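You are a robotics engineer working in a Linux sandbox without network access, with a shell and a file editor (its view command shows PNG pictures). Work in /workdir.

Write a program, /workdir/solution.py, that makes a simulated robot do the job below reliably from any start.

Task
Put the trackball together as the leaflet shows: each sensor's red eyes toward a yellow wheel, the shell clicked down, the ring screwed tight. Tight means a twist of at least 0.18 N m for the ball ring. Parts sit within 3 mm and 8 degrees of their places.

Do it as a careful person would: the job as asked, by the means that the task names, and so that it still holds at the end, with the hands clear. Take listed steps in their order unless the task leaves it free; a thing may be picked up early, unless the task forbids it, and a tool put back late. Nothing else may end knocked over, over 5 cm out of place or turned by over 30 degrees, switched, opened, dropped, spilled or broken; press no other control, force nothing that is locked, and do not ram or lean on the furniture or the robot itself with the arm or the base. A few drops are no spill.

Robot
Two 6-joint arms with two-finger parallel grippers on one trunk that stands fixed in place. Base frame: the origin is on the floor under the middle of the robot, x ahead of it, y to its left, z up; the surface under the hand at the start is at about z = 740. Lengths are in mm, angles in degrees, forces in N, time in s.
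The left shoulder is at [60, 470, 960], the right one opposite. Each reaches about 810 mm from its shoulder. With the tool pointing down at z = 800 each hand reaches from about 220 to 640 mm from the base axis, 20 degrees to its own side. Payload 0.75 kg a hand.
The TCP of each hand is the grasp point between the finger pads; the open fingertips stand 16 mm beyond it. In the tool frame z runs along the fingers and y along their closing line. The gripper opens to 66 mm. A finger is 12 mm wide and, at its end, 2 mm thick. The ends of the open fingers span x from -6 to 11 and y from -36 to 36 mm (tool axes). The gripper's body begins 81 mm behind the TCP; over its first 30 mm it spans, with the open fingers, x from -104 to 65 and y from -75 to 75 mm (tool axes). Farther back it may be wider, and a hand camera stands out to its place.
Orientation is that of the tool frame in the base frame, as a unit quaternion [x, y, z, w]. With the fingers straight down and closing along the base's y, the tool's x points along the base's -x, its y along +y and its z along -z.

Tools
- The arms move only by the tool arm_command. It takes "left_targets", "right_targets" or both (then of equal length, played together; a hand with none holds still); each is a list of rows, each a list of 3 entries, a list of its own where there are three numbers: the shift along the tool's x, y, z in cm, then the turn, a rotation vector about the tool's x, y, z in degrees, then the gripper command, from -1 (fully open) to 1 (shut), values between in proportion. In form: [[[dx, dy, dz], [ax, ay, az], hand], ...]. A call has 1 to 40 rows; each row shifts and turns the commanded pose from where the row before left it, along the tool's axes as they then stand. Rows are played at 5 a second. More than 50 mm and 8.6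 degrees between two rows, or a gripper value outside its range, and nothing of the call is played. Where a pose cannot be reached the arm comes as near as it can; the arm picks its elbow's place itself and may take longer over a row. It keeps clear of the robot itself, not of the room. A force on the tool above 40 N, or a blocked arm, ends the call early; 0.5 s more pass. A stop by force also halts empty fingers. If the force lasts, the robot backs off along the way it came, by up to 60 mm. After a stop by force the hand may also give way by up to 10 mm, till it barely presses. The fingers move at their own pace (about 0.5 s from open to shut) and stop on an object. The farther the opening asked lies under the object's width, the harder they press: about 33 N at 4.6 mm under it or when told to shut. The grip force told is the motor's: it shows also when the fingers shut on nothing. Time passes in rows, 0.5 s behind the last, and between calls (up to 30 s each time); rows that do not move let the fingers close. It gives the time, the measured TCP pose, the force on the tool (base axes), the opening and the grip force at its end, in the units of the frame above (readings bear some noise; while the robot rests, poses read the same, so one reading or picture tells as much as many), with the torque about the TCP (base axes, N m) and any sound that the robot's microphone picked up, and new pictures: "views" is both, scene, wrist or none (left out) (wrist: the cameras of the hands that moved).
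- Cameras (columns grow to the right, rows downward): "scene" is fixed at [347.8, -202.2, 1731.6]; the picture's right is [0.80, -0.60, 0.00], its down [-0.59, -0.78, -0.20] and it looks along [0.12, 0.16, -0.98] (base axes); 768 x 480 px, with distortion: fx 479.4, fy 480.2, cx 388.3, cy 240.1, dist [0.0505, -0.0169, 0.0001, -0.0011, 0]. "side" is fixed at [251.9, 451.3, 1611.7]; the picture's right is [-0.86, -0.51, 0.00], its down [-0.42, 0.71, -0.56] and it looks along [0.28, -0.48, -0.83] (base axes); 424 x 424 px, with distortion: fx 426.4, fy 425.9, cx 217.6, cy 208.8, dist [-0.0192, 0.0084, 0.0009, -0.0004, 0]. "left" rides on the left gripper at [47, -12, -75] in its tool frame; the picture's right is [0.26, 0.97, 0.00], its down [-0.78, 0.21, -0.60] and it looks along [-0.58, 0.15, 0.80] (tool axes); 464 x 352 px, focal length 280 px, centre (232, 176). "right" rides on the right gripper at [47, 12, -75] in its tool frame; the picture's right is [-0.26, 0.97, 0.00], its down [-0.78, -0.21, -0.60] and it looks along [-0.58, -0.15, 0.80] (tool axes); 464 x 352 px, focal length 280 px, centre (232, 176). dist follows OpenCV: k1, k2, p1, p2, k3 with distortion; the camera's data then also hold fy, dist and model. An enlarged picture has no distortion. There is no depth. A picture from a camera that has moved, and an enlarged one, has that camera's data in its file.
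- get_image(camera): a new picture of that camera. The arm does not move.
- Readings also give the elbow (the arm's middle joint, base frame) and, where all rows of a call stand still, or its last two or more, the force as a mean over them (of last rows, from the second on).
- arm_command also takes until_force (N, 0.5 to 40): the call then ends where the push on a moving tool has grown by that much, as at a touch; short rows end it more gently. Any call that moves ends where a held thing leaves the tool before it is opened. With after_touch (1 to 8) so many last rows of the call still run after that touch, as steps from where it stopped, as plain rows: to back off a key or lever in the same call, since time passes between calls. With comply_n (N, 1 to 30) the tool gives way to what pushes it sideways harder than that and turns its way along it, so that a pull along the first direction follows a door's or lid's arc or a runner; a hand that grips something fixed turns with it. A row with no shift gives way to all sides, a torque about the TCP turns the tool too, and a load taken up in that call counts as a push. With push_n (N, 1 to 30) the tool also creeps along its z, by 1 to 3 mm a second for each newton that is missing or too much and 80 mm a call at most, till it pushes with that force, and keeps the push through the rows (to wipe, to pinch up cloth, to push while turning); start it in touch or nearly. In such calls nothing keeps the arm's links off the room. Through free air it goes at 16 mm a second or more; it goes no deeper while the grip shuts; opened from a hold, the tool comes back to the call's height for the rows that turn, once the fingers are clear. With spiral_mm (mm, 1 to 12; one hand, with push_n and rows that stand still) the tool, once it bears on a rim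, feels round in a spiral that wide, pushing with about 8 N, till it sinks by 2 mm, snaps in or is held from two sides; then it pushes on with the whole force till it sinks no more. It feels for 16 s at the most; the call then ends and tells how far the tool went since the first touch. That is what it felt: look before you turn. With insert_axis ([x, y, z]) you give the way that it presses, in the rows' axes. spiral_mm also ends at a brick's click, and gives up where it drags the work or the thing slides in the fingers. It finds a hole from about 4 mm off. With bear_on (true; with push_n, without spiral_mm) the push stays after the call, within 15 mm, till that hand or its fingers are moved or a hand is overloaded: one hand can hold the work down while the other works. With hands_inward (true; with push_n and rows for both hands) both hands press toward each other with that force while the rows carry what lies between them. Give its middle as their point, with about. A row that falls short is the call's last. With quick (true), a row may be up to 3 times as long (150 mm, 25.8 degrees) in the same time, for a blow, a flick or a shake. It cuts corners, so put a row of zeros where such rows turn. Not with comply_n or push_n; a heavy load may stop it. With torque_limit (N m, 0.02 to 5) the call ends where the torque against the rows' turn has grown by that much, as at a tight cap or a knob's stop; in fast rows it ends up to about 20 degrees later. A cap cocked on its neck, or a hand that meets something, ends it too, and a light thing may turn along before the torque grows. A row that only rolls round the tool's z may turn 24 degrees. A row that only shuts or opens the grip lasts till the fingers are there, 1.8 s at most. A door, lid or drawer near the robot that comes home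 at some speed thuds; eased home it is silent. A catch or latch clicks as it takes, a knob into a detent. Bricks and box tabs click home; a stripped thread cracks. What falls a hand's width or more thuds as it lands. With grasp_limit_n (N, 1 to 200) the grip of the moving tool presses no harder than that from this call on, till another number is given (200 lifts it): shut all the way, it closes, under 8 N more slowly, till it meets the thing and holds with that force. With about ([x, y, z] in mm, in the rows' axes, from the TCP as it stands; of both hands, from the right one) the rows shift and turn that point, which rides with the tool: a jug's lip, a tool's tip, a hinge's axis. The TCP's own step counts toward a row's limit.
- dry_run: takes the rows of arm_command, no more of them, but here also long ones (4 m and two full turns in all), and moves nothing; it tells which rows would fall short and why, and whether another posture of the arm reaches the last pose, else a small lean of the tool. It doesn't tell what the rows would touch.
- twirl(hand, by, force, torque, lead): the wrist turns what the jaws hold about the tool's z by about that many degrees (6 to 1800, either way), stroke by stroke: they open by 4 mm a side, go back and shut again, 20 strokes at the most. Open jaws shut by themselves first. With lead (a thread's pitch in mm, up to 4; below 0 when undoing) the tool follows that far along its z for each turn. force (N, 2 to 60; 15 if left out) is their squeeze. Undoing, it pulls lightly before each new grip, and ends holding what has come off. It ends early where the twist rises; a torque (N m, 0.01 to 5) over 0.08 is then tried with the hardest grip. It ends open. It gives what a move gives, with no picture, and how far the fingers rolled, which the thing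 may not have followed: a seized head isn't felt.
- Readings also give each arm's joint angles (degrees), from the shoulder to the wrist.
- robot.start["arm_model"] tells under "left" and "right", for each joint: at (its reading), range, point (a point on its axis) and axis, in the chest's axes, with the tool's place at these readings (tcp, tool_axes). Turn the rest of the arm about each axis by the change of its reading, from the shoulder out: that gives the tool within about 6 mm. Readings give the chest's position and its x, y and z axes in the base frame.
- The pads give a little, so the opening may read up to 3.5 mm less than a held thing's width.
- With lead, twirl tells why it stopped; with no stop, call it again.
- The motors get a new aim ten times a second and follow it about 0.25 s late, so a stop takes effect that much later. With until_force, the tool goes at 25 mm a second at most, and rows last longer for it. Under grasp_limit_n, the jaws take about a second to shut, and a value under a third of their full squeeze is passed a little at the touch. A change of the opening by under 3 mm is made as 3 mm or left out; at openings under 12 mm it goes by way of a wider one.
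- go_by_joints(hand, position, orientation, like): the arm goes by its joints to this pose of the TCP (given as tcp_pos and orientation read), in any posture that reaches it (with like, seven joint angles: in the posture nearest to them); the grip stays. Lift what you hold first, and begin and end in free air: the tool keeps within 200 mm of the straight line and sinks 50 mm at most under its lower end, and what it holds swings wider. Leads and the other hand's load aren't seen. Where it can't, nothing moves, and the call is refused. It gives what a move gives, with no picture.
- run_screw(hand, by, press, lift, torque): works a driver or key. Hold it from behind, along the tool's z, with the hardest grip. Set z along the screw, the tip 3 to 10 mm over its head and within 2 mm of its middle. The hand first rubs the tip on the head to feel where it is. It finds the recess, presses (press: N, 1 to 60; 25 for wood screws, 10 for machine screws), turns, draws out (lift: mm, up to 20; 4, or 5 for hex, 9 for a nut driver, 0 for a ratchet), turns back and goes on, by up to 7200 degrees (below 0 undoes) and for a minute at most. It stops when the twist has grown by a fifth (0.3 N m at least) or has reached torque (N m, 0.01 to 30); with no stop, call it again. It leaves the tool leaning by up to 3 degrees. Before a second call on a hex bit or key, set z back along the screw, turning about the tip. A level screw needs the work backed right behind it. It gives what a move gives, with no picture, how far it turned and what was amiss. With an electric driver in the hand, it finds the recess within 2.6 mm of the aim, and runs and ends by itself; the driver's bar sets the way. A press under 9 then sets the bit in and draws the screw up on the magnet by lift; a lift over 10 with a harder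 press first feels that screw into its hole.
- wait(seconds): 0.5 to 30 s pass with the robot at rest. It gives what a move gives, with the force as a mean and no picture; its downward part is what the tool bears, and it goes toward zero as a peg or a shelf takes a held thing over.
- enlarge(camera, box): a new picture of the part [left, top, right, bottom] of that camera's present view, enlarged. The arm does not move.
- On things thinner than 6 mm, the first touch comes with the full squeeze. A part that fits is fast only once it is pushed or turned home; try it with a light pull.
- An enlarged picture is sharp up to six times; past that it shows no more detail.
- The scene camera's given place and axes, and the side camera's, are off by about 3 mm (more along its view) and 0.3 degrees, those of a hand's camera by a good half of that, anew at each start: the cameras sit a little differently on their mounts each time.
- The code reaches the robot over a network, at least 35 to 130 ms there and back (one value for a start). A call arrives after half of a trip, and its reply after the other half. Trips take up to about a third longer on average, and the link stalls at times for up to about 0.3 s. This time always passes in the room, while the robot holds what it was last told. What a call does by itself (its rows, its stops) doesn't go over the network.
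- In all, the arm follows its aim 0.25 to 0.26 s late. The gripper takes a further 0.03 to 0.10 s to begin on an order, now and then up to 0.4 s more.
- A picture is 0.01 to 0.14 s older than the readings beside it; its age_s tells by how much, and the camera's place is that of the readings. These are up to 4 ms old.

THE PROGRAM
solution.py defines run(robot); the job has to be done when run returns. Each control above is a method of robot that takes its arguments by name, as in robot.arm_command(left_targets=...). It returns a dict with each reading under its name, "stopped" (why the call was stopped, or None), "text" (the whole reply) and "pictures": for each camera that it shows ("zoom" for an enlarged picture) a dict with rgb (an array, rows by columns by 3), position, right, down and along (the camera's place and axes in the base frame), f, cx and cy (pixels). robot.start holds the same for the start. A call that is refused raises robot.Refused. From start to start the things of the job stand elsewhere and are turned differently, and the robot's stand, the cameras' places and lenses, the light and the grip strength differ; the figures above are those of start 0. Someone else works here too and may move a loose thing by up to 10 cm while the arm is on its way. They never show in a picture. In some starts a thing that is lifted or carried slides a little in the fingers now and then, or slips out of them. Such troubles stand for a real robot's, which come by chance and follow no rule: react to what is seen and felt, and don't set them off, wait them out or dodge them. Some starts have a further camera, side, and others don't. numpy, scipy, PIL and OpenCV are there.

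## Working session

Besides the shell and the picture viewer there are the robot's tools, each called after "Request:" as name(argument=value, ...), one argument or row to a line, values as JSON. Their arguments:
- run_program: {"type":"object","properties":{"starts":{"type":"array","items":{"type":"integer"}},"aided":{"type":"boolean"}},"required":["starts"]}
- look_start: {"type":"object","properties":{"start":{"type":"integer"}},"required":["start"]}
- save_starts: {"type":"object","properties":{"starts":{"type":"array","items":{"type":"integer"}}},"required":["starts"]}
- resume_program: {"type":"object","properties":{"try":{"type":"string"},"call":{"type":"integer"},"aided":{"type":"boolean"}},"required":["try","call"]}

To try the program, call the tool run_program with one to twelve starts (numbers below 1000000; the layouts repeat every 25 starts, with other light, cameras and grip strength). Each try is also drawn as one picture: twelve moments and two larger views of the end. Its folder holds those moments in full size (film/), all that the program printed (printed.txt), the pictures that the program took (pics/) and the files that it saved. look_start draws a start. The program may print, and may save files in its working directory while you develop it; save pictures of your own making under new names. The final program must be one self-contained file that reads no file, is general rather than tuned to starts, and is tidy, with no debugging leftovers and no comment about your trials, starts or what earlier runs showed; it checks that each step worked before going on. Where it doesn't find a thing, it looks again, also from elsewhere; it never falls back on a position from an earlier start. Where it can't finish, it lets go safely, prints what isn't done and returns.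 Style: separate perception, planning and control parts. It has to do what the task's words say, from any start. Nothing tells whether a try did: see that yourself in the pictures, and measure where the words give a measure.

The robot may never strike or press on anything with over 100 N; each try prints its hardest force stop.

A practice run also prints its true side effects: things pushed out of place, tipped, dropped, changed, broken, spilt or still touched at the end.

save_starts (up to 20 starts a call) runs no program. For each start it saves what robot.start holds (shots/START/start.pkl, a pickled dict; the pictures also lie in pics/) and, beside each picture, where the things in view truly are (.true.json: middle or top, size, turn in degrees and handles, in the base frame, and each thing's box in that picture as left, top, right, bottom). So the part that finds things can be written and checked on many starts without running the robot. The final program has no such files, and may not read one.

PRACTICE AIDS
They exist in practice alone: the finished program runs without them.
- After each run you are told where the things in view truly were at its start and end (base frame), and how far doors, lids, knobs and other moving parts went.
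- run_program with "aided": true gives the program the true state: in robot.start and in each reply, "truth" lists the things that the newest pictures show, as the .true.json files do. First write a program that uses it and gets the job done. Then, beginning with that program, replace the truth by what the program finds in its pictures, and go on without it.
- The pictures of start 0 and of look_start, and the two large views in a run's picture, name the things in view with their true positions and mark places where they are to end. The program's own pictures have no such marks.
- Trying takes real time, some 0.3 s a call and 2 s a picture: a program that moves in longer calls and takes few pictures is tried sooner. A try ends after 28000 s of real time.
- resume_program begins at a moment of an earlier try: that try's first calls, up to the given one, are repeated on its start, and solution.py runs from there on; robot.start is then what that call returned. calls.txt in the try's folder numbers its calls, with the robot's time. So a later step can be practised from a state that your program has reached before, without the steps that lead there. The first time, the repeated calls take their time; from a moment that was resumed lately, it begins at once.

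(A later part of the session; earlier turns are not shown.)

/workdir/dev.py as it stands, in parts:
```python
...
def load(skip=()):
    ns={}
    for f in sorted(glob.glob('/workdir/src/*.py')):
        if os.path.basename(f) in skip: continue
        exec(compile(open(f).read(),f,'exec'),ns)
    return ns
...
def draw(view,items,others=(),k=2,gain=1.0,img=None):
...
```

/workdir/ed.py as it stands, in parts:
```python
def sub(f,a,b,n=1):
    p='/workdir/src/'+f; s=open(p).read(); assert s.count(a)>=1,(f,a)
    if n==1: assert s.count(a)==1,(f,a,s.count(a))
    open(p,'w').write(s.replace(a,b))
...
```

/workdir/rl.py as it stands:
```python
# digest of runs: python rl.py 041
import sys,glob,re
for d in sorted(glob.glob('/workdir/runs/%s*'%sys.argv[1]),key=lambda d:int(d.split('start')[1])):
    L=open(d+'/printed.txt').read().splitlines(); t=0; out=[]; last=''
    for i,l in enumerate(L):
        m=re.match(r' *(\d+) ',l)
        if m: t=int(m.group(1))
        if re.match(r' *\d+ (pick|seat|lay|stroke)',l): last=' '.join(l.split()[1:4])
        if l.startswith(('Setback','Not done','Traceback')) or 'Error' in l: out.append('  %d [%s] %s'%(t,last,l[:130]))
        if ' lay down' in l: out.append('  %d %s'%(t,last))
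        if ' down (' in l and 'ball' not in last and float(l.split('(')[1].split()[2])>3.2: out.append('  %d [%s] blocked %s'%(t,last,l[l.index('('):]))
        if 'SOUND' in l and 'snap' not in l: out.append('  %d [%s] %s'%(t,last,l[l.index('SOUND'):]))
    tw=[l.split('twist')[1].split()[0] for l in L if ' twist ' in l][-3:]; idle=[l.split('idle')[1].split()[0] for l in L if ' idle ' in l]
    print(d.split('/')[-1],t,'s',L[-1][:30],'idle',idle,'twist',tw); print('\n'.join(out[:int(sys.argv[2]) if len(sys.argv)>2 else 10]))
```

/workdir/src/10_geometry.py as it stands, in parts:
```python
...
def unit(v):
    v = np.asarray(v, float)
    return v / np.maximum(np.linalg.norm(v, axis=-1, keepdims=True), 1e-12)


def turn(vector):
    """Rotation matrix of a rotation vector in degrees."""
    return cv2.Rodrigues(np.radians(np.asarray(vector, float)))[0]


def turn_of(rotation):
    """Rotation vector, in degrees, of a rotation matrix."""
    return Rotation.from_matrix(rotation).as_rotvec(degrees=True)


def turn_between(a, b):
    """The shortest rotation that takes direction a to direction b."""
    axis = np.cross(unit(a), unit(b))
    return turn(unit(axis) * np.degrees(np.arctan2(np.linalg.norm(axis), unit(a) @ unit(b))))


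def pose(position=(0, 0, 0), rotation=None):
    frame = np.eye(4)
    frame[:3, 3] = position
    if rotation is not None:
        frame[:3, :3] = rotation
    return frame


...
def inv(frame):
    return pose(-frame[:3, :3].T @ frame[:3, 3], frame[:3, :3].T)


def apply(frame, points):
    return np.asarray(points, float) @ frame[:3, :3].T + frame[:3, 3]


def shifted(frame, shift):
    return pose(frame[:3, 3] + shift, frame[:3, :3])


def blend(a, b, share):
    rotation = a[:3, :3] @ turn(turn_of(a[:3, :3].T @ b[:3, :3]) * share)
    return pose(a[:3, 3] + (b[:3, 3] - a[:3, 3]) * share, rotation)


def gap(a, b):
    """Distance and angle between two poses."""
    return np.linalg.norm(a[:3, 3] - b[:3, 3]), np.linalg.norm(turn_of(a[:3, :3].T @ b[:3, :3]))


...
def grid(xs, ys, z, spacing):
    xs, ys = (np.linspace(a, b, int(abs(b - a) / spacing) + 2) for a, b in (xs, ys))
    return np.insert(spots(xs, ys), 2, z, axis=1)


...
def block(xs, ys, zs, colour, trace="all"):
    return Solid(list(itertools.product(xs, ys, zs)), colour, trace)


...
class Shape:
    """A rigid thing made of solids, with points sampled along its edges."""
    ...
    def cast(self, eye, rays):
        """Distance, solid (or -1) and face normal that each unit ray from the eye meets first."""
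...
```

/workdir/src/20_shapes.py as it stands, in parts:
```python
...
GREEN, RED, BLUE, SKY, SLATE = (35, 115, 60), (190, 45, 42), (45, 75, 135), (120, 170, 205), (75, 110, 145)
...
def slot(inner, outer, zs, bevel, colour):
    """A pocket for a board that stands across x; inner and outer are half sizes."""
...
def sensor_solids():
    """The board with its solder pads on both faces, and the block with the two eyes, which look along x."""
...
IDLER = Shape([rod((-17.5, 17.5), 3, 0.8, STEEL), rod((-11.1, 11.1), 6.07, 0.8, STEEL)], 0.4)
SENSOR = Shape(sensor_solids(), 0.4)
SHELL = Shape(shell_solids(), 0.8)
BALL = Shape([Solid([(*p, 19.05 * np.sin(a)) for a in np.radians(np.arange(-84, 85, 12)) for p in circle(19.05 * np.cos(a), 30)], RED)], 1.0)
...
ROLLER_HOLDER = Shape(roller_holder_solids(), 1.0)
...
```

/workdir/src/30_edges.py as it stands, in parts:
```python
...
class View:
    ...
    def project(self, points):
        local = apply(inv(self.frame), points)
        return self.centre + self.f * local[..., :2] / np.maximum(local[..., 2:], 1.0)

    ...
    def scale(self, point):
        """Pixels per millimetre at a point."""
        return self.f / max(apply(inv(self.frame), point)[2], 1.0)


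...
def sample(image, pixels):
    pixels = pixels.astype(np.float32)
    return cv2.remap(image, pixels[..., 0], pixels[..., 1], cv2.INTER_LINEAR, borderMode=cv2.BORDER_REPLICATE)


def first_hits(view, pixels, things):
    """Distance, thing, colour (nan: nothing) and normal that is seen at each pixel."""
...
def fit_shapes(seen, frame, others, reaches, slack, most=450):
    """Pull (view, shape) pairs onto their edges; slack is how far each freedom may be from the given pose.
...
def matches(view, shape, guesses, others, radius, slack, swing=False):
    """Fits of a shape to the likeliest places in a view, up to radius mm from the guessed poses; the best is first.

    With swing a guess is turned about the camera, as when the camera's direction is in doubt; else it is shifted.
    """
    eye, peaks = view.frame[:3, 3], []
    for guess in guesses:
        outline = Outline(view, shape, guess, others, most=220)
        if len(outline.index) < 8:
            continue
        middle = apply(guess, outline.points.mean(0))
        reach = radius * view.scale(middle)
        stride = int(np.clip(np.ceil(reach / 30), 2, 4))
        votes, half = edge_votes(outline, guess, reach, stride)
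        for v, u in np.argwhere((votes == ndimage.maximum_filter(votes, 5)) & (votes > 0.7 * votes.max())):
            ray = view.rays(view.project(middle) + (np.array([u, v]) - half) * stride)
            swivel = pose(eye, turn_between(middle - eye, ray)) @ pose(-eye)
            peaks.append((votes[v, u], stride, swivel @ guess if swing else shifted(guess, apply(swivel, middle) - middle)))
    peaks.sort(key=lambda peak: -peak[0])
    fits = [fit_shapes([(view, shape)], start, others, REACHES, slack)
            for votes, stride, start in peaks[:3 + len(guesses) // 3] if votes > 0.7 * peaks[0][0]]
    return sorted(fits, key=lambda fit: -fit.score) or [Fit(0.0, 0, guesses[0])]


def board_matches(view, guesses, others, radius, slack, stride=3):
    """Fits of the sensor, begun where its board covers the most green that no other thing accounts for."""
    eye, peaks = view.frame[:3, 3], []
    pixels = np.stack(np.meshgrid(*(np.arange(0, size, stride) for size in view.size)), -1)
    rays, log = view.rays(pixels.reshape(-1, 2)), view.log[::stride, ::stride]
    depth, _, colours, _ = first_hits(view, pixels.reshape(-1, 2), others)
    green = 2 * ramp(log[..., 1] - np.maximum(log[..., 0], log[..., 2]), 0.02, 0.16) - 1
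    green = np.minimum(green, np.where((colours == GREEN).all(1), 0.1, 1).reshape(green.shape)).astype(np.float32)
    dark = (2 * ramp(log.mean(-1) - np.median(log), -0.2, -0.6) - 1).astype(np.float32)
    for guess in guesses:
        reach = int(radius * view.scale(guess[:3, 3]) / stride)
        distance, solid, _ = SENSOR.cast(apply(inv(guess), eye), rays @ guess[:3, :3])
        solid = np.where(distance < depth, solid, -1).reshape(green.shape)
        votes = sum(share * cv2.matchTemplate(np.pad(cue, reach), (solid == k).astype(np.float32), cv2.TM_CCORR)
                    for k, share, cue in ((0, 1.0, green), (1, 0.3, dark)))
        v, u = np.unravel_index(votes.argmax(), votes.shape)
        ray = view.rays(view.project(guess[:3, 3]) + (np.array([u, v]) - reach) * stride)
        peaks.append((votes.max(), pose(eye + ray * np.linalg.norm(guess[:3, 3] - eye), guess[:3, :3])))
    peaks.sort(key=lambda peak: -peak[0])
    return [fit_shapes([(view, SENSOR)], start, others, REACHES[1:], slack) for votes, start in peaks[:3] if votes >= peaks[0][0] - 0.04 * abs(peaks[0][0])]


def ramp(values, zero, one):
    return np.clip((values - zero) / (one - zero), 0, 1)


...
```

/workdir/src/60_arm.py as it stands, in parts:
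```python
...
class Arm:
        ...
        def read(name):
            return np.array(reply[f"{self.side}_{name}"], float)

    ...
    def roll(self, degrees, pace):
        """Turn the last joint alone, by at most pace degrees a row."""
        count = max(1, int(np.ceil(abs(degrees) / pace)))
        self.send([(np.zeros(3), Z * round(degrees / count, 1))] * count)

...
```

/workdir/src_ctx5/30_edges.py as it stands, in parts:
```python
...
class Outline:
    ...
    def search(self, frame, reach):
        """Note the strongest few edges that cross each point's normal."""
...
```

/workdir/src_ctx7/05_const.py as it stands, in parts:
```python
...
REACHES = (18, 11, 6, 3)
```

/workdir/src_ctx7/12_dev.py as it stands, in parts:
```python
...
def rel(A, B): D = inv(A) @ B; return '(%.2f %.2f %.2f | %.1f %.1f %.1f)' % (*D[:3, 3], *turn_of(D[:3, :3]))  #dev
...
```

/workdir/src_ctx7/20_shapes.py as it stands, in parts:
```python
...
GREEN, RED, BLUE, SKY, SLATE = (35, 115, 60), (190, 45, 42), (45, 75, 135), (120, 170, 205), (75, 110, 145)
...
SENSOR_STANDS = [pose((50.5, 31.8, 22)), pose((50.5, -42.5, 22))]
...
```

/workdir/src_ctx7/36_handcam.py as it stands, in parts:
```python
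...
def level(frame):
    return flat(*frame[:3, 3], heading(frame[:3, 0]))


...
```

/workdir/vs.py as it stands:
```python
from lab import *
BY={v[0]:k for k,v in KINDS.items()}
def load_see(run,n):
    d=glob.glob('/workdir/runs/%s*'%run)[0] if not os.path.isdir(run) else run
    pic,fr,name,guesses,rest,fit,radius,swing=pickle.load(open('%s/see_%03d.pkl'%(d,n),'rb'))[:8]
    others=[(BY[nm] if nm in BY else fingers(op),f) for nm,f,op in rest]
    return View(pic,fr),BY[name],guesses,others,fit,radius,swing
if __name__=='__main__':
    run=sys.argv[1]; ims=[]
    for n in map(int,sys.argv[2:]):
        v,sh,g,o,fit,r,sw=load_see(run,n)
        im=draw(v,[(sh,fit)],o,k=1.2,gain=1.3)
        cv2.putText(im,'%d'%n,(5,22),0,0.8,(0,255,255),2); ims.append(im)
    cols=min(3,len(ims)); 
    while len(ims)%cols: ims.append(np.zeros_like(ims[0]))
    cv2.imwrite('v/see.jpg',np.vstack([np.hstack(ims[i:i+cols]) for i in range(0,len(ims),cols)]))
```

```bash
cd /workdir; for r in 039_start109 041_start105 041_start113 041_start122; do echo == $r; grep -B4 -A3 "left the tool" runs/$r/printed.txt | cut -c1-170; done; python rl.py 041 6 | cut -c1-150
```

```text
== 039_start109
 540       sink (-0.45 -0.02 -0.88 | -0.0 -0.1 -0.1) lag 2.3 [3.  0.5 2.7]
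 541       sink (-0.12 0.08 0.19 | -0.0 -0.1 -0.1) lag 2.2 [0.7 1.7 2.4]
 541    at (-0.12 0.08 0.19 | -0.0 -0.1 -0.1)
 542    width 43.8
Setback: the right arm was stopped in row 12 (right hand): the held thing left the tool; the commanded pose is now the measured one.
 556 survey scene shell(558 -150 748;-99) base(286 33 741;-99) leaflet(710 -31 740;-89) roller (522 223 740;-86) shell h(556 -196 740;-96) ball(568 -300 768;171) ring(504
 566   see#73 base r30 s0.87 l0.99 /4 n388 (1.60 -0.30 0.11 | -0.2 0.0 0.5)
 566    base [286.6 32.0 740.0 | -0.0 -0.0 yaw -98.9] [-0.09  0.13 -0.25 -0.86 -0.63  2.45]
--
 582       sink (-2.13 0.79 -4.47 | -0.3 -0.4 -0.1) lag 1.1 [-5.  -2.7  2.2]
 584       sink (-0.71 -0.19 -0.00 | -0.0 0.0 -0.1) lag 0.5 [-7.9 -4.2  2. ]
 584    at (-0.71 -0.19 -0.00 | -0.0 0.0 -0.1)
 585    width 43.6
Setback: the right arm was stopped in row 12 (right hand): the held thing left the tool; the commanded pose is now the measured one.
 600 survey scene shell(564 -153 748;-102) base(286 33 741;-99) leaflet(710 -31 740;-89) roller (522 223 740;-86) shell h(556 -196 742;-96) ball(568 -300 768;171) ring(50
 609   see#77 base r30 s0.86 l0.96 /4 n383 (1.69 -0.28 -0.04 | -0.2 0.0 -0.0)
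 609    base [286.2 31.9 740.0 | -0.0 -0.0 yaw -99.0] [-0.09  0.19 -0.4  -0.79 -0.48  2.41]
== 041_start105
  32       sink (0.17 0.01 -0.64 | -0.1 0.1 0.1) lag -0.1 [ 0.1 -1.8  2.1]
  32    at (0.17 0.01 -0.64 | -0.1 0.1 0.1)
  34    width 12.5
  36       haul [ 1.95 -0.71  1.31] [ 0.16 -0.06  0.  ] [14.6 -6.1 -2.3] 12.8
Setback: the left arm was stopped in row 5 (left hand): the held thing left the tool; the commanded pose is now the measured one.
  50 survey scene shell(429 -170 748;91) base(458 7 740;4) leaflet(692 110 740;-85) roller (532 201 739;-84) shell h(524 -202 740;-83) ball(569 -215 769;165) ring(455 -27
  63   see#3 base r30 s0.73 l0.93 /6 n328 (8.03 -3.31 -6.28 | -3.5 -0.5 5.8)
  63    base [466.8 15.5 740.3 | -0.3 -0.2 yaw 4.6] [-0.2  -0.65  0.37  1.99 -1.64  4.85]
== 041_start113
  50       haul [0.79 0.09 0.07] [0.14 0.21 0.  ] [15.3  4.5 -1.6] 7.3
  52       haul [ 0.45 -0.05 -0.13] [0.18 0.21 0.  ] [13.8  4.3 -1.1] 7.3
  54       haul [ 1.29  0.25 -0.07] [0.28 0.23 0.  ] [14.1  3.7 -0.3] 7.3
  55       haul [-0.37  0.8   0.07] [0.25 0.29 0.  ] [13.9  4.5 -0.1] 7.3
Setback: the right arm was stopped in row 4 (right hand): the held thing left the tool; the commanded pose is now the measured one.
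  75 survey scene shell(546 -202 749;-102) base(457 -6 741;-31) leaflet(674 44 740;-87) roller (516 176 740;-90) shell h(540 -246 739;-102) ball(563 -325 768;101) ring(43
  93   see#3 base r30 s0.73 l0.89 /3 n335 (4.13 -0.39 0.64 | 0.2 -0.1 0.3)
  93    base [457.4 -7.7 740.0 | -0.0 0.0 yaw -31.3] [ 1.44 -0.22 -0.16 -1.04 -0.77  0.82]
--
 113    at (-0.38 -0.79 0.81 | 0.2 -0.2 -0.0)
 114    width 7.3
 116       haul [ 5.95 -0.07  1.11] [ 0.48 -0.01  0.  ] [12.5  6.2 -1.9] 7.3
 118       haul [5.99 0.01 2.48] [ 0.95 -0.    0.  ] [14.7  6.9 -2.6] 7.6
Setback: the right arm was stopped in row 5 (right hand): the held thing left the tool; the commanded pose is now the measured one.
 138 survey scene shell(546 -201 749;-102) base(417 -5 741;-29) leaflet(674 44 740;-87) roller (516 176 739;-90) shell h(540 -246 739;-102) ball(563 -325 768;101) ring(43
 156   see#5 base r30 s0.70 l0.91 /3 n315 (0.50 -2.04 0.16 | 0.1 -0.2 0.2)
 156    base [415.7 -6.7 740.0 | 0.0 0.0 yaw -29.5] [ 1.41 -0.15 -0.28 -0.81 -0.64  0.9 ]
== 041_start122
  44    at (1.63 0.79 0.18 | 0.2 -0.1 0.2)
  45    width 7.4
  47       haul [ 4.29 -0.46  0.84] [ 0.34 -0.04  0.  ] [17.4 -5.  -0.2] 7.4
  49       haul [6.72 0.22 2.16] [ 0.88 -0.02  0.  ] [15.2 -5.4 -2.9] 7.4
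Setback: the left arm was stopped in row 4 (left hand): the held thing left the tool; the commanded pose is now the measured one.
  63 survey scene shell(398 -128 748;166) base(468 42 740;115) leaflet(626 113 740;-91) roller (466 225 739;-90) shell h(466 -198 740;-90) ball(473 -251 769;-77) ring(377
  77   see#3 base r30 s0.80 l0.94 /6 n358 (-3.94 -4.97 -0.15 | 0.2 0.1 -0.8)
  77    base [471.9 40.0 740.0 | 0.1 0.1 yaw 115.3] [ 0.63 -0.35  0.5  -1.64 -0.14  6.98]
--
  98       haul [ 0.64 -1.63  3.17] [ 1.9  -0.19  0.  ] [12.4 -5.9 -0.3] 5.6
 100       haul [ 0.83 -0.21  3.18] [ 1.96 -0.21  0.  ] [11.5 -5.2  0. ] 5.6
 102       haul [-0.22 -1.62  3.  ] [ 1.95 -0.34  0.  ] [11.1 -4.2 -0.7] 5.6
 104       haul [ 3.33 -0.75  3.  ] [ 2.21 -0.4   0.  ] [ 9.6 -1.6  1.6] 5.6
Setback: the left arm was stopped in row 1 (left hand): the held thing left the tool; the commanded pose is now the measured one.
 116 survey scene shell(398 -128 748;166) base(331 41 740;117) leaflet(626 113 740;-91) roller (466 225 739;-90) shell h(466 -198 740;-90) ball(473 -251 769;-77) ring(377
 129   see#5 base r30 s0.85 l1.00 /5 n385 (-1.71 -4.60 -0.23 | -0.1 0.1 0.0)
 129    base [332.1 40.8 740.0 | 0.0 0.0 yaw 117.3] [ 0.93 -0.44  0.6  -1.48 -0.02  7.17]
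041_start100 719 s The trackball is assembled. idle ['0.08', '0.10'] twist ['0.38', '0.38', '0.40']
  312 [seat sensor left] blocked (-0.53 1.55 5.86 | 0.5 0.3 -0.0)
041_start103 1319 s Not done: the sensor is not fi idle [] twist []
  25 [pick base left] Setback: the base is not where it was.
  503 [seat sensor left] Setback: the sensor cannot be seated as it is held.
  517 lay down sensor
  586 [pick sensor left] Setback: the grip on the sensor failed.
  644 [seat sensor left] Setback: the left hand does not come to rest at its place.
  683 [seat sensor left] Setback: the left hand does not come to rest at its place.
041_start105 1130 s The trackball is assembled. idle ['0.11', '0.10'] twist ['0.24', '0.36', '0.44']
  36 [pick base left] Setback: the left arm was stopped in row 5 (left hand): the held thing left the tool; the commanded pose is now the measured one
  259 lay down idler
  299 [lay down idler] Setback: there is no room to take the idler roller.
  505 [seat sensor left] blocked (-0.98 0.93 8.03 | 0.1 0.0 -0.1)
  517 [seat sensor left] blocked (-0.78 0.90 7.90 | -0.1 0.1 -0.2)
  539 [seat sensor left] blocked (-0.37 0.36 8.26 | 0.0 0.1 -0.1)
041_start107 1010 s The trackball is assembled. idle ['0.08', '0.10'] twist ['0.38', '0.37', '0.43']
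  217 [pick encoder roller] Setback: the grip on the encoder roller failed.
  284 lay down encoder
041_start108 921 s Not done: the sensor is not fi idle [] twist []
  425 [seat sensor left] blocked (0.65 0.67 10.82 | 0.4 -0.2 -0.0)
  426 [seat sensor left] Setback: the left hand does not come to rest at its place.
  493 [seat sensor left] blocked (0.84 1.47 13.12 | 0.2 -0.2 -0.0)
  513 [seat sensor left] blocked (-0.03 1.19 11.40 | 0.3 0.2 -0.1)
  515 [seat sensor left] Setback: the sensor cannot be seated as it is held.
  525 lay down sensor
041_start111 1249 s The trackball is assembled. idle ['0.05', '0.07'] twist ['0.27', '0.32', '0.41']
  146 [pick encoder roller] Setback: the grip on the encoder roller failed.
  205 [pick encoder roller] Setback: the grip on the encoder roller failed.
  257 [pick encoder roller] Setback: the grip on the encoder roller failed.
  316 [pick encoder roller] Setback: the grip on the encoder roller failed.
  374 [pick encoder roller] Setback: the grip on the encoder roller failed.
  416 [pick encoder roller] Setback: the encoder roller is not where it was.
041_start113 828 s Not done: the sensor is not fi idle [] twist []
  55 [pick base right] Setback: the right arm was stopped in row 4 (right hand): the held thing left the tool; the commanded pose is now the measured 
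  118 [pick base right] Setback: the right arm was stopped in row 5 (right hand): the held thing left the tool; the commanded pose is now the measured
  316 [pick encoder roller] Setback: the grip on the encoder roller failed.
  375 lay down encoder
  465 [seat encoder roller] Setback: there is no room to take the idler roller.
  578 [seat sensor left] Setback: the base is not where it was.
041_start117 880 s Not done: the idler roller is  idle [] twist []
  193 lay down encoder
  314 [seat encoder roller] Setback: the idler roller is not where it was.
  350 [seat encoder roller] Setback: the idler roller is not where it was.
  393 [seat encoder roller] Setback: the idler roller is not where it was.
  438 [seat encoder roller] Setback: the idler roller is not where it was.
  482 [seat encoder roller] Setback: the idler roller is not where it was.
041_start118 1043 s The trackball is assembled. idle ['0.08', '0.05'] twist ['0.23', '0.32', '0.35']
  67 [pick base left] Setback: the base is not where it was.
  158 [pick encoder roller] Setback: the encoder roller is not where it was.
  193 [pick encoder roller] Setback: the encoder roller is not where it was.
  240 [pick encoder roller] Setback: the encoder roller is not where it was.
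  288 [pick encoder roller] Setback: the encoder roller is not where it was.
  324 [pick encoder roller] Setback: the encoder roller is not where it was.
041_start119 733 s The trackball is assembled. idle ['0.07', '0.09'] twist ['0.22', '0.36', '0.38']
  332 [pick sensor left] Setback: the sensor does not come free.
041_start122 789 s The trackball is assembled. idle ['0.08', '0.09'] twist ['0.30', '0.33', '0.41']
  49 [pick base left] Setback: the left arm was stopped in row 4 (left hand): the held thing left the tool; the commanded pose is now the measured one
  104 [pick base left] Setback: the left arm was stopped in row 1 (left hand): the held thing left the tool; the commanded pose is now the measured on
041_start126 1436 s Not done: the ring is not fitt idle [] twist []
  228 [pick idler roller] Setback: the left arm was stopped in row 1 (left hand): the force on the tool passed its limit at 45 N (the readings are fro
  361 [seat sensor left] blocked (-0.11 0.76 5.02 | 0.2 -0.1 0.2)
  370 [seat sensor left] blocked (2.53 1.39 7.21 | 0.3 -0.4 0.0)
  380 [seat sensor left] blocked (2.34 1.39 6.40 | 0.3 -0.3 -0.1)
  588 [seat ball right] Setback: the base is not where it was.
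  712 [seat ball right] Setback: no ring is to be seen.
```

```bash
cd /workdir; python - <<'E'
import glob,re
for d in sorted(glob.glob('runs/03[89]*')+glob.glob('runs/04[01]*')):
    L=open(d+'/printed.txt').read().splitlines(); first=True; out=[]
    for l in L:
        if ' pick ' in l: first=True
        m=re.search(r'see#(\d+) (.*) r5 s(\S+) .*\((.*)\|(.*)\)',l)
        if m:
            v=[float(x) for x in m.group(4).split()]; a=[float(x) for x in m.group(5).split()]
            if m.group(2) in('encoder roller','idler roller'): a[0]=0
            if m.group(2) in ('ring',): a[2]=0
            if m.group(2)!='sensor' and not first and (max(map(abs,v))>1.2 or max(map(abs,a))>3): out.append('%s#%s %s %s'%(m.group(2)[:4],m.group(1),v,a))
            first=False
    print(d[5:],out)
E
grep -n -B12 -A2 "left the tool" runs/039_start109/printed.txt | grep -v sink | cut -c1-150 | head -30
```

```text
038_start2 ['idle#34 [-0.48, -0.33, 1.39] [0, 1.6, 0.3]']
039_start101 []
039_start104 ['enco#24 [0.63, 0.05, 3.85] [0, 10.8, 0.2]', 'enco#27 [-0.24, 0.02, 2.63] [0, 3.6, 1.5]', 'enco#30 [0.29, -0.04, 0.98] [0, 4.4, -0.4]', 'enco#33 [0.12, -0.15, 0.62] [0, 8.0, -0.5]', 'enco#36 [0.14, -0.2, 1.71] [0, 6.8, -0.5]', 'enco#41 [-0.71, 0.75, 3.78] [0, 5.7, 1.5]', 'enco#44 [0.58, -0.32, -1.34] [0, 5.1, -1.1]']
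039_start109 ['enco#22 [0.11, -0.07, -1.33] [0, 1.4, -0.2]']
039_start110 []
040_start1 []
041_start100 ['enco#10 [-0.45, -0.15, 1.21] [0, 2.2, 0.3]']
041_start103 ['idle#34 [0.04, -0.03, -1.26] [0, 1.0, -0.0]']
041_start105 []
041_start107 []
041_start108 []
041_start111 ['ball#108 [-0.74, 0.27, 1.81] [0.0, 0.0, 0.0]']
041_start113 []
041_start117 []
041_start118 ['shel#94 [0.01, 0.11, -3.45] [0.0, -0.2, 0.1]']
041_start119 []
041_start122 []
041_start126 ['ball#83 [-0.74, 0.07, 1.73] [0.0, 0.0, -0.0]']
225- 517    base [286.2 31.5 740.1 | -0.0 -0.1 yaw -98.5] [-0.1   0.06 -0.15 -0.79 -0.7   1.93]
226- 519   see#70 base r12 s0.83 l0.97 /1 n375 (-0.56 -0.15 -0.08 | 0.4 -0.0 0.1)
227- 519    base [285.9 32.0 740.0 | -0.0 0.2 yaw -98.4] [-0.16  0.06 -0.15 -0.61 -0.66  1.82]
228- 527   see#71 shell r18 s0.93 l1.00 /4 n235 (4.07 -1.06 0.66 | 0.1 -0.3 0.4)
229- 527 pick shell right [549.6 -155.4 748.5 | 0.3 0.1 yaw -95.7] cost 11 w 45.4 58 prog 1 tilt 8
230- 529   see#72 shell r6 s0.90 l1.00 /2 n207 (0.01 -0.38 -0.03 | -0.0 -0.1 -0.0)
231- 537    settled 4 (0.54 0.76 0.60 | -0.1 0.0 0.0)
235- 541    at (-0.12 0.08 0.19 | -0.0 -0.1 -0.1)
236- 542    width 43.8
237:Setback: the right arm was stopped in row 12 (right hand): the held thing left the tool; the commanded pose is now the measured one.
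238- 556 survey scene shell(558 -150 748;-99) base(286 33 741;-99) leaflet(710 -31 740;-89) roller (522 223 740;-86) shell h(556 -196 740;-96) ball(56
239- 566   see#73 base r30 s0.87 l0.99 /4 n388 (1.60 -0.30 0.11 | -0.2 0.0 0.5)
240- 566    base [286.6 32.0 740.0 | -0.0 -0.0 yaw -98.9] [-0.09  0.13 -0.25 -0.86 -0.63  2.45]
241- 569   see#74 base r12 s0.86 l0.96 /3 n386 (0.09 -0.35 -0.03 | 0.5 0.1 -0.0)
242- 569    base [285.7 31.6 740.0 | -0.0 0.2 yaw -99.0] [-0.16  0.13 -0.27 -0.62 -0.52  2.32]
243- 577   see#75 shell r18 s0.90 l1.00 /3 n226 (4.30 -1.01 0.60 | 0.0 -0.4 -0.1)
244- 577 pick shell right [556.6 -154.5 748.5 | 0.4 0.0 yaw -98.8] cost 13 w 45.4 58 prog 1 tilt 8
245- 579   see#76 shell r6 s0.93 l1.00 /1 n205 (0.12 -0.64 -0.08 | -0.2 0.0 0.2)
246- 581    settled 1 (-0.55 0.48 -0.54 | -0.2 -0.1 -0.1)
249- 584    at (-0.71 -0.19 -0.00 | -0.0 0.0 -0.1)
250- 585    width 43.6
251:Setback: the right arm was stopped in row 12 (right hand): the held thing left the tool; the commanded pose is now the measured one.
252- 600 survey scene shell(564 -153 748;-102) base(286 33 741;-99) leaflet(710 -31 740;-89) roller (522 223 740;-86) shell h(556 -196 742;-96) ball(5
253- 609   see#77 base r30 s0.86 l0.96 /4 n383 (1.69 -0.28 -0.04 | -0.2 0.0 -0.0)
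```

```bash
cd /workdir; export OMP_NUM_THREADS=1 OPENBLAS_NUM_THREADS=1; python - <<'E'
from ed import *
block('30_edges.py','def board_matches(','def ramp(','''def board_matches(view, guesses, others, radius, stride=3):
    """Fits of the sensor, begun where its board covers the most green that no other thing accounts for.

    The board is seen at a flat angle, so each guess keeps its lean nearly, and the best fit is polished from several leans.
    """
    eye, peaks = view.frame[:3, 3], []
    pixels = np.stack(np.meshgrid(*(np.arange(0, size, stride) for size in view.size)), -1).reshape(-1, 2)
    rays, log = view.rays(pixels), view.log[::stride, ::stride]
    depth, _, colours, _ = first_hits(view, pixels, others)
    green = 2 * ramp(log[..., 1] - np.maximum(log[..., 0], log[..., 2]), 0.02, 0.16) - 1
    green = np.minimum(green, np.where((colours == GREEN).all(1), 0.1, 1).reshape(green.shape)).astype(np.float32)
    dark = (2 * ramp(log.mean(-1) - np.median(log), -0.2, -0.6) - 1).astype(np.float32)
    for guess in guesses:
        reach = int(radius * view.scale(guess[:3, 3]) / stride)
        distance, solid, _ = BARE_SENSOR.cast(apply(inv(guess), eye), rays @ guess[:3, :3])
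        solid = np.where(distance < depth, solid, -1).reshape(green.shape)
        votes = sum(share * cv2.matchTemplate(np.pad(cue, reach), (solid == k).astype(np.float32), cv2.TM_CCORR)
                    for k, share, cue in ((0, 1.0, green), (1, 0.3, dark)))
        v, u = np.unravel_index(votes.argmax(), votes.shape)
        ray = view.rays(view.project(guess[:3, 3]) + (np.array([u, v]) - reach) * stride)
        peaks.append((votes.max(), pose(eye + ray * np.linalg.norm(guess[:3, 3] - eye), guess[:3, :3])))
    peaks.sort(key=lambda peak: -peak[0])
    slack = (0.6 * radius,) * 3 + (2.5, 2.5, 3 + 0.4 * radius)
    fits = [fit_shapes([(view, SENSOR)], start, others, REACHES[1:], slack) for _, start in peaks[:3]]
    best = max(fits, key=lambda fit: fit.count).frame
    starts = [shifted(best @ swivel(12 * Z, Y * lean), depth * unit(best[:3, 3] - eye)) for lean in (-4, 0, 4) for depth in (-2, 2)]
    return fits + [fit_shapes([(view, SENSOR)], start, others, (4, 3), (3,) * 6) for start in starts]


''')
sub('10_geometry.py','''def blend(a, b, share):''','''def swivel(point, vector):
    """A turn by a rotation vector about a point."""
    return pose(point, turn(vector)) @ pose(-point)


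def blend(a, b, share):''')
sub('30_edges.py','''            swivel = pose(eye, turn_between(middle - eye, ray)) @ pose(-eye)
            peaks.append((votes[v, u], stride, swivel @ guess if swing else shifted(guess, apply(swivel, middle) - middle)))''','''            swung = swivel(eye, turn_of(turn_between(middle - eye, ray)))
            peaks.append((votes[v, u], swung @ guess if swing else shifted(guess, apply(swung, middle) - middle)))''')
sub('30_edges.py','for votes, stride, start in peaks[:3 + len','for votes, start in peaks[:3 + len')
sub('20_shapes.py','''SENSOR = Shape(sensor_solids(), 0.4)
''','''SENSOR, BARE_SENSOR = Shape(sensor_solids(), 0.4), Shape(sensor_solids()[:2])
''')
E
cat > tj.py <<'E'
from vs import *
import re
out=[]
for d in sorted(glob.glob('runs/03[89]*')+glob.glob('runs/04[01]*')):
    L=open(d+'/printed.txt').read().splitlines()
    for i,l in enumerate(L):
        if ' pick sensor' in l:
            nxt=[]
            for m in L[i+1:]:
                if ' pick ' in m or ' seat ' in m or 'Setback' in m: nxt.append(m); break
                nxt.append(m)
            r6=[int(re.search(r'see#(\d+)',m).group(1)) for m in nxt if ' r6 ' in m]; r5=[int(re.search(r'see#(\d+)',m).group(1)) for m in nxt if ' r5 ' in m]
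            if not r6: continue
            v,sh,g,o,fit,radius,_=load_see(d,r6[0])
            hand=o[0][1]; H=[f for s,f in o if s is ROLLER_HOLDER]
            if not H: continue
            y=H[0][:3,:3].T@hand[:3,1]; z=H[0][:3,:3].T@hand[:3,2]; y=y*np.sign(y[1])
            at=[m for m in nxt if ' at (' in m]
            print(d[5:],r6,r5,'roll %.1f yaw %.1f pitch %.0f'%(np.degrees(y[2]),np.degrees(y[0]),np.degrees(np.arcsin(z[0]))),at[0][at[0].index('('):] if at else '',nxt[-1][:50])
            out.append((d,r6[0],r5[0] if r5 else None))
pickle.dump(out,open('picks.pkl','wb'))
E
python tj.py
```

```text
038_start2 [39] [40] roll 1.1 yaw -0.6 pitch -5 (0.37 0.13 -0.07 | -0.3 0.1 0.1)  287 seat sensor left
038_start2 [48] [49] roll 1.1 yaw -0.5 pitch -4 (-0.29 0.14 -0.04 | -0.4 -0.1 0.2)  340 seat sensor left
038_start2 [66] [] roll -2.4 yaw -10.5 pitch -2  Setback: the grip on the sensor failed.
038_start2 [70] [71] roll -2.7 yaw -13.6 pitch -7 (-0.28 -0.72 -0.48 | 0.0 -0.0 -0.3)  448 seat sensor left
039_start101 [33] [34] roll 0.5 yaw 0.4 pitch -3 (0.89 -0.05 0.19 | 0.2 0.3 -0.0)  265 seat sensor left
039_start101 [42] [43] roll 0.7 yaw -0.1 pitch -5 (0.90 -0.86 -0.30 | 0.2 0.0 0.1)  316 seat sensor left
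039_start109 [37] [38] roll 0.7 yaw -0.1 pitch -3 (-0.19 0.55 -0.20 | 0.0 -0.1 -0.1)  341 seat sensor left
039_start109 [46] [] roll 6.1 yaw 0.1 pitch -4  Setback: the grip on the sensor failed.
039_start109 [50] [51] roll 5.7 yaw 0.0 pitch -2 (0.59 1.21 0.31 | -0.1 0.1 -0.1)  430 seat sensor left
039_start110 [38] [39] roll 0.2 yaw 0.1 pitch -3 (0.26 -0.40 0.30 | 0.1 0.0 0.3)  402 seat sensor left
039_start110 [50] [51] roll 4.4 yaw 0.1 pitch -3 (-0.04 1.69 0.10 | 0.0 -0.3 0.1)  511 seat sensor left
041_start100 [32] [33] roll 0.5 yaw 0.2 pitch -1 (-0.51 0.95 -0.49 | -0.2 -0.1 0.2)  290 seat sensor left
041_start100 [43] [44] roll 1.2 yaw -0.8 pitch -5 (0.07 -0.12 -0.07 | -0.2 -0.2 -0.1)  355 seat sensor left
041_start103 [39] [40] roll 0.7 yaw -0.1 pitch -4 (-0.10 -0.20 0.23 | 0.0 0.0 0.1)  368 seat sensor left
041_start103 [48] [49] roll 3.6 yaw 0.5 pitch -5 (0.04 0.89 0.92 | 0.0 -0.1 0.1)  445 seat sensor left
041_start103 [57] [58] roll 0.6 yaw -57.3 pitch -1 (0.09 -0.76 0.53 | 0.1 0.0 0.2)  503 seat sensor left
041_start103 [62] [] roll 1.6 yaw -28.2 pitch 1 (-1.21 0.17 0.22 | -0.0 -0.2 0.0) Setback: the grip on the sensor failed.
041_start103 [65] [66] roll 0.8 yaw -27.6 pitch -4 (-2.79 0.27 0.19 | 0.0 -0.3 -0.1)  632 seat sensor left
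041_start105 [40] [41] roll 1.4 yaw -0.8 pitch -2 (0.39 0.23 1.66 | -0.1 0.0 0.1)  405 seat sensor left
041_start105 [49] [50] roll 11.8 yaw 2.4 pitch -4 (-0.24 3.20 0.17 | -0.2 -0.0 0.2)  470 seat sensor left
041_start107 [43] [44] roll 1.2 yaw -0.2 pitch -2 (-0.96 1.02 2.20 | -0.3 -0.2 0.0)  478 seat sensor left
041_start107 [52] [53] roll 10.1 yaw 1.6 pitch -3 (-0.55 2.16 0.50 | -0.2 -0.3 -0.0)  540 seat sensor left
041_start107 [61] [62] roll -0.4 yaw -55.6 pitch 0 (-0.35 1.08 0.73 | -0.1 -0.1 0.0)  626 seat sensor left
041_start108 [34] [35] roll 0.2 yaw 0.4 pitch -3 (-1.12 1.18 -0.28 | -0.1 -0.1 0.1)  316 seat sensor left
041_start108 [43] [44] roll 2.8 yaw 0.2 pitch 4 (-0.78 1.37 1.69 | 0.0 -0.1 0.2)  395 seat sensor left
041_start108 [59] [] roll -1.7 yaw 8.0 pitch 2 (1.81 -2.01 -0.72 | 0.1 0.1 -0.1) Setback: the grip on the sensor failed.
041_start111 [70] [71] roll 1.4 yaw -0.6 pitch -5 (-0.39 0.24 -0.51 | -0.3 -0.1 0.2)  816 seat sensor left
041_start111 [79] [80] roll -3.2 yaw -1.1 pitch -13 (0.80 -0.48 -0.25 | 0.4 0.4 0.2)  881 seat sensor left
041_start113 [48] [49] roll 0.6 yaw -0.2 pitch -5 (0.72 -0.73 1.01 | 0.2 0.4 0.1)  568 seat sensor left
041_start118 [62] [63] roll 1.3 yaw -0.5 pitch -2 (-2.43 1.48 -0.65 | -0.3 -0.3 -0.0)  582 seat sensor left
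041_start118 [71] [] roll 1.9 yaw 0.6 pitch -14  Setback: the grip on the sensor failed.
041_start118 [75] [76] roll 1.1 yaw -0.8 pitch -0 (0.07 -0.94 0.63 | 0.1 0.1 0.1)  687 seat sensor left
041_start119 [33] [34] roll 6.0 yaw 0.2 pitch -1 (2.69 -1.69 -0.22 | 0.1 0.3 0.1)  271 seat sensor left
041_start119 [42] [] roll 10.6 yaw 0.1 pitch 12 (1.29 -0.15 0.41 | -0.1 0.2 0.2) Setback: the sensor does not come free.
041_start119 [46] [47] roll 9.7 yaw 1.3 pitch 9 (0.49 -3.00 -0.26 | 0.2 0.2 0.1)  390 seat sensor left
041_start122 [34] [35] roll 1.0 yaw 0.3 pitch -12 (0.15 0.53 -0.25 | -0.1 0.2 0.0)  344 seat sensor left
041_start122 [43] [44] roll 0.1 yaw 0.1 pitch -12 (0.10 -0.26 0.39 | 0.0 0.1 0.0)  409 seat sensor left
041_start126 [37] [38] roll 0.2 yaw -0.4 pitch -3 (0.85 -0.45 -0.53 | 0.0 0.2 0.1)  344 seat sensor left
041_start126 [52] [53] roll 1.0 yaw -0.0 pitch -5 (-1.10 0.08 -0.37 | -0.3 -0.1 0.1)  431 seat sensor left
```

```bash
cd /workdir; export OMP_NUM_THREADS=1 OPENBLAS_NUM_THREADS=1; python - <<'E'
from vs import *
ims=[]
for d,a,b in pickle.load(open('picks.pkl','rb')):
    if b is None: continue
    v=load_see(d,b)[0]; im=cv2.resize((255*(v.rgb[...,::-1]/255.)**.75).astype(np.uint8),(232,176),interpolation=cv2.INTER_AREA); cv2.putText(im,'%s:%d'%(d.split('start')[-1],b),(3,14),0,0.5,(0,255,255),1); ims.append(im)
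while len(ims)%7: ims.append(ims[0]*0)
cv2.imwrite('v/see.jpg',np.vstack([np.hstack(ims[i:i+7]) for i in range(0,len(ims),7)]))
E
```

```text
(no output)
```

View /workdir/v/see.jpg

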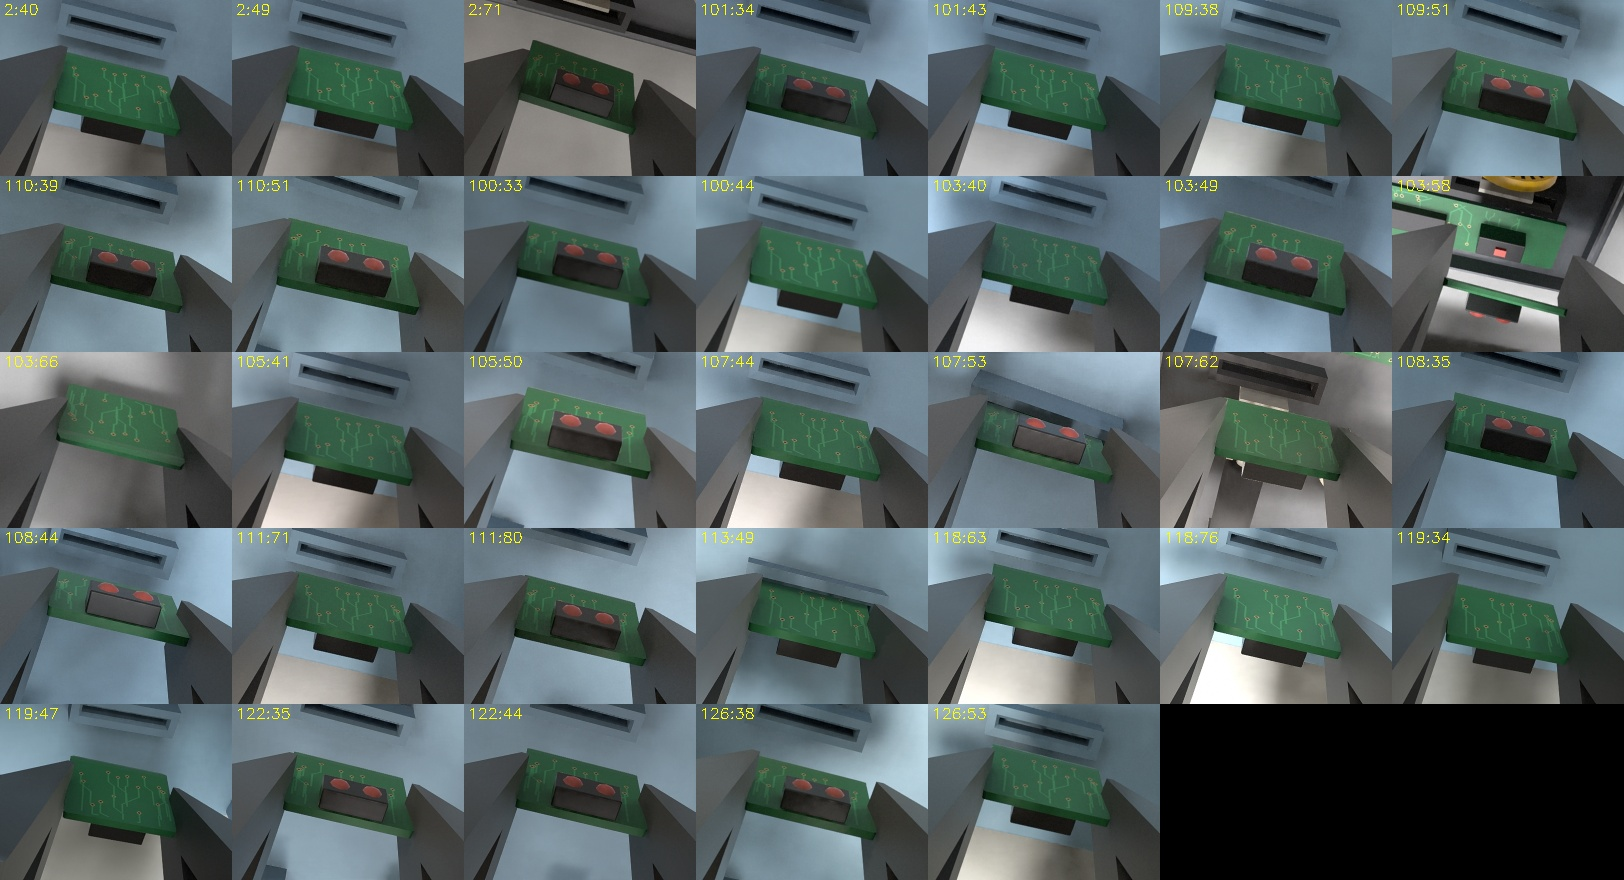

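```bash
cd /workdir; export OMP_NUM_THREADS=1 OPENBLAS_NUM_THREADS=1; cat > tj2.py <<'E'
from vs import *
STAND=Shape(slot((0.85, 12.15), (4.1, 15.6), (-12, -4.9), 0.95, SLATE),0.5)
ims=[]
for d,a,b in pickle.load(open('picks.pkl','rb')):
    if b is None: continue
    v,sh,g,o,fit,radius,_=load_see(d,b); o6=load_see(d,a)[3]; s6=load_see(d,a)[4]; hand=o[0][1]
    H=[f for s,f in o6 if s is ROLLER_HOLDER][0]
    if min(gap(H@s,s6)[0] for s in SENSOR_STANDS)>15: continue
    G=[hand@swivel(-6*Z,Y*l)@inv(hand)@g[0] for l in range(-30,31,2)]
    f=max(board_matches(v,G,o+o6[1:],5),key=lambda f:f.score); oo=o+[(SENSOR,f.frame)]
    up=matches(v,STAND,[f.frame],oo,4,(3,3,3,5,5,5))[0]
    dn=matches(v,STAND,[level(s6)],oo,8,(4,4,4,3,3,3))[0]
    print(d[-3:],b,'sensor %.2f'%f.score,rel(g[0],f.frame),'up %.2f n%d'%up[:2],'down %.2f n%d'%dn[:2],rel(level(s6),dn.frame))
E
python tj2.py
```

```text
rt2 40 sensor 0.93 (1.32 0.22 1.51 | 0.6 -2.4 0.3) up 0.40 n182 down 0.91 n409 (-0.41 0.03 -0.79 | 0.6 0.3 -0.3)
rt2 49 sensor 0.89 (0.39 0.21 0.87 | 0.6 -2.5 0.4) up 0.50 n225 down 0.90 n408 (0.19 0.06 -0.85 | 0.3 -0.5 -0.1)
101 34 sensor 0.78 (-1.35 -0.10 0.71 | -0.9 2.1 0.3) up 0.83 n60 down 0.78 n347 (-1.72 -0.16 -1.20 | 0.1 0.0 -0.0)
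101 43 sensor 0.91 (1.26 0.21 -0.32 | 1.3 -1.3 0.5) up 0.51 n230 down 0.87 n388 (-1.25 -0.72 -1.19 | 0.2 0.0 0.1)
109 38 sensor 0.89 (0.03 0.16 0.04 | 0.7 -1.1 0.4) up 0.47 n203 down 0.93 n416 (0.08 0.52 -1.63 | 0.5 -0.2 0.1)
109 51 sensor 0.84 (-0.14 -0.12 2.30 | -0.4 1.3 -0.3) up 0.95 n52 down 0.84 n378 (-1.67 -3.13 -1.42 | 0.0 -0.2 -0.9)
110 39 sensor 0.83 (-0.44 -0.25 1.12 | -1.7 1.7 0.7) up 0.72 n60 down 0.81 n334 (-0.90 0.14 -1.46 | -0.2 -0.4 0.3)
110 51 sensor 0.82 (0.67 -0.07 2.27 | -0.2 -8.0 0.9) up 0.59 n58 down 0.73 n250 (-0.00 -1.02 -1.36 | -0.1 -0.1 -1.0)
100 33 sensor 0.75 (0.48 -0.03 0.48 | -0.4 2.0 0.3) up 0.25 n13 down 0.74 n306 (-1.02 -0.42 -0.64 | 0.4 0.4 -0.1)
100 44 sensor 0.86 (0.94 0.10 1.25 | -0.7 -1.6 0.2) up 0.45 n191 down 0.93 n413 (-0.53 -0.11 -0.73 | 0.3 -0.2 -0.5)
103 40 sensor 0.92 (0.66 0.24 0.31 | 1.1 -1.9 0.8) up 0.65 n49 down 0.92 n414 (0.25 -0.37 -1.65 | 0.4 -0.7 0.1)
103 49 sensor 0.78 (1.21 -0.23 1.97 | -2.8 -10.3 -0.1) up 0.57 n91 down 0.78 n129 (0.83 -0.15 -0.85 | -0.3 0.3 -0.7)
105 41 sensor 0.90 (0.67 0.17 1.62 | 0.8 -1.6 0.5) up 0.72 n65 down 0.94 n419 (0.73 1.02 -2.01 | 0.2 -0.3 0.3)
105 50 sensor 0.86 (1.82 -0.22 0.55 | -2.6 -7.7 1.4) up 0.57 n79 down 0.75 n200 (0.42 -1.40 -1.62 | -0.1 -1.3 -0.2)
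107 44 sensor 0.90 (-0.69 0.20 2.46 | 0.2 -1.6 0.6) up 0.46 n212 down 0.91 n407 (-0.09 0.29 -1.57 | 0.4 -0.1 0.1)
107 53 sensor 0.58 (-0.52 -0.07 -0.78 | -0.6 0.8 -2.2) up 0.93 n139 down 0.62 n196 (-7.24 -8.79 -1.07 | -0.9 4.1 -2.6)
108 35 sensor 0.85 (1.41 0.05 0.57 | -0.3 1.4 0.3) up 0.58 n89 down 0.92 n328 (-1.28 -1.78 -0.69 | 0.6 -0.6 -0.3)
108 44 sensor 0.74 (2.27 0.06 2.47 | -0.7 -7.7 0.6) up 0.37 n154 down 0.82 n378 (0.98 -0.41 -1.93 | -0.5 0.7 0.3)
111 71 sensor 0.90 (0.23 0.10 -0.14 | 0.7 -1.2 0.6) up 0.53 n238 down 0.84 n386 (-0.25 0.28 -1.27 | 0.3 0.2 0.0)
111 80 sensor 0.82 (-0.55 0.00 0.47 | 0.2 -0.8 -0.1) up 0.59 n61 down 0.88 n248 (-0.27 0.06 -2.06 | 0.4 -0.2 -0.3)
113 49 sensor 0.83 (0.84 0.32 0.63 | 2.3 -1.7 1.0) up 0.77 n169 down 0.75 n191 (1.79 -2.61 1.99 | -2.5 -5.1 0.3)
118 63 sensor 0.90 (-1.96 0.01 0.71 | 0.3 -1.2 0.6) up 0.41 n166 down 0.93 n402 (0.27 1.77 -0.97 | 0.6 0.2 0.2)
118 76 sensor 0.91 (0.12 0.15 1.09 | 0.8 -0.9 0.3) up 0.45 n72 down 0.89 n398 (-0.66 -0.06 -1.23 | 0.7 -0.2 -0.4)
119 34 sensor 0.93 (3.15 -0.07 -0.64 | -2.4 -1.1 0.4) up 0.63 n35 down 0.93 n420 (-1.14 -1.58 -1.69 | 0.4 -0.3 -1.0)
119 47 sensor 0.86 (0.87 0.11 1.04 | -1.5 -10.5 1.9) up 0.54 n94 down 0.78 n297 (-0.41 -2.15 -1.00 | 0.2 0.6 -0.1)
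122 35 sensor 0.76 (-0.30 -0.04 0.41 | -0.3 1.5 0.3) up 0.60 n91 down 0.68 n262 (-1.45 -0.19 -1.13 | 0.2 -0.1 -0.1)
122 44 sensor 0.78 (0.63 -0.03 1.11 | -0.5 0.9 0.1) up 0.61 n68 down 0.75 n234 (-1.41 -0.50 -1.65 | -0.0 0.1 -0.0)
126 38 sensor 0.77 (-1.17 -0.10 0.18 | -1.2 2.8 0.3) up 0.83 n59 down 0.81 n339 (-0.93 0.21 -0.98 | 1.4 -0.4 -0.3)
126 53 sensor 0.86 (-0.52 0.10 -0.26 | 0.7 -1.5 0.7) up 0.52 n203 down 0.85 n387 (0.07 0.51 -1.43 | -0.1 -0.6 0.3)
```

```bash
cd /workdir; export OMP_NUM_THREADS=1 OPENBLAS_NUM_THREADS=1; cat > tj2.py <<'E'
from vs import *
def foot(view,frame,others):
    side=np.sign(apply(inv(frame),view.frame[:3,3])[0])
    pts=apply(frame,np.roll(grid((-11,11),(-11.3,-7),0.8*side,0.5),1,axis=1))
    px=view.project(pts); d,own,col,_=first_hits(view,px,[(BARE_SENSOR,frame),*others])
    free=(own==0)&(d>np.linalg.norm(pts-view.frame[:3,3],axis=1)-0.5)
    log=sample(view.log,px[None])[0]
    return ramp(log[..., 1] - np.maximum(log[..., 0], log[..., 2]), 0.02, 0.1)[free].mean(),free.mean()
ims=[]
for d,a,b in pickle.load(open('picks.pkl','rb')):
    if b is None: continue
    v,sh,g,o,fit,radius,_=load_see(d,b); o6=load_see(d,a)[3]; s6=load_see(d,a)[4]; hand=o[0][1]
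    H=[f for s,f in o6 if s is ROLLER_HOLDER][0]
    if min(gap(H@s,s6)[0] for s in SENSOR_STANDS)>15: continue
    G=[hand@swivel(-6*Z,Y*l)@inv(hand)@g[0] for l in range(-30,31,2)]
    f=max(board_matches(v,G,o+o6[1:],5),key=lambda f:f.score)
    print(d[-3:],b,'%.2f'%f.score,'foot %.2f %.2f'%foot(v,f.frame,o),end=' | ')
    if (d[-3:],b) in (('107',53),('113',49),('108',44)): ims.append(draw(v,[(SENSOR,f.frame)],o,k=1.2,gain=1.4))
cv2.imwrite('v/see.jpg',np.hstack(ims))
E
python tj2.py
```

```text
rt2 40 0.93 foot 0.99 1.00 | rt2 49 0.89 foot 0.99 1.00 | 101 34 0.78 foot 1.00 1.00 | 101 43 0.91 foot 1.00 1.00 | 109 38 0.89 foot 1.00 1.00 | 109 51 0.84 foot 1.00 1.00 | 110 39 0.83 foot 0.99 1.00 | 110 51 0.82 foot 0.99 1.00 | 100 33 0.75 foot 1.00 1.00 | 100 44 0.86 foot 1.00 1.00 | 103 40 0.92 foot 0.99 1.00 | 103 49 0.78 foot 0.99 1.00 | 105 41 0.90 foot 0.99 1.00 | 105 50 0.86 foot 0.99 1.00 | 107 44 0.90 foot 0.99 1.00 | 107 53 0.58 foot 0.40 0.70 | 108 35 0.85 foot 1.00 1.00 | 108 44 0.74 foot 0.93 0.63 | 111 71 0.90 foot 0.99 1.00 | 111 80 0.82 foot 0.99 1.00 | 113 49 0.83 foot 0.74 1.00 | 118 63 0.90 foot 0.99 1.00 | 118 76 0.91 foot 1.00 1.00 | 119 34 0.93 foot 0.99 0.98 | 119 47 0.86 foot 0.99 1.00 | 122 35 0.76 foot 0.99 1.00 | 122 44 0.78 foot 0.99 1.00 | 126 38 0.77 foot 1.00 1.00 | 126 53 0.86 foot 1.00 1.00 | 
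```

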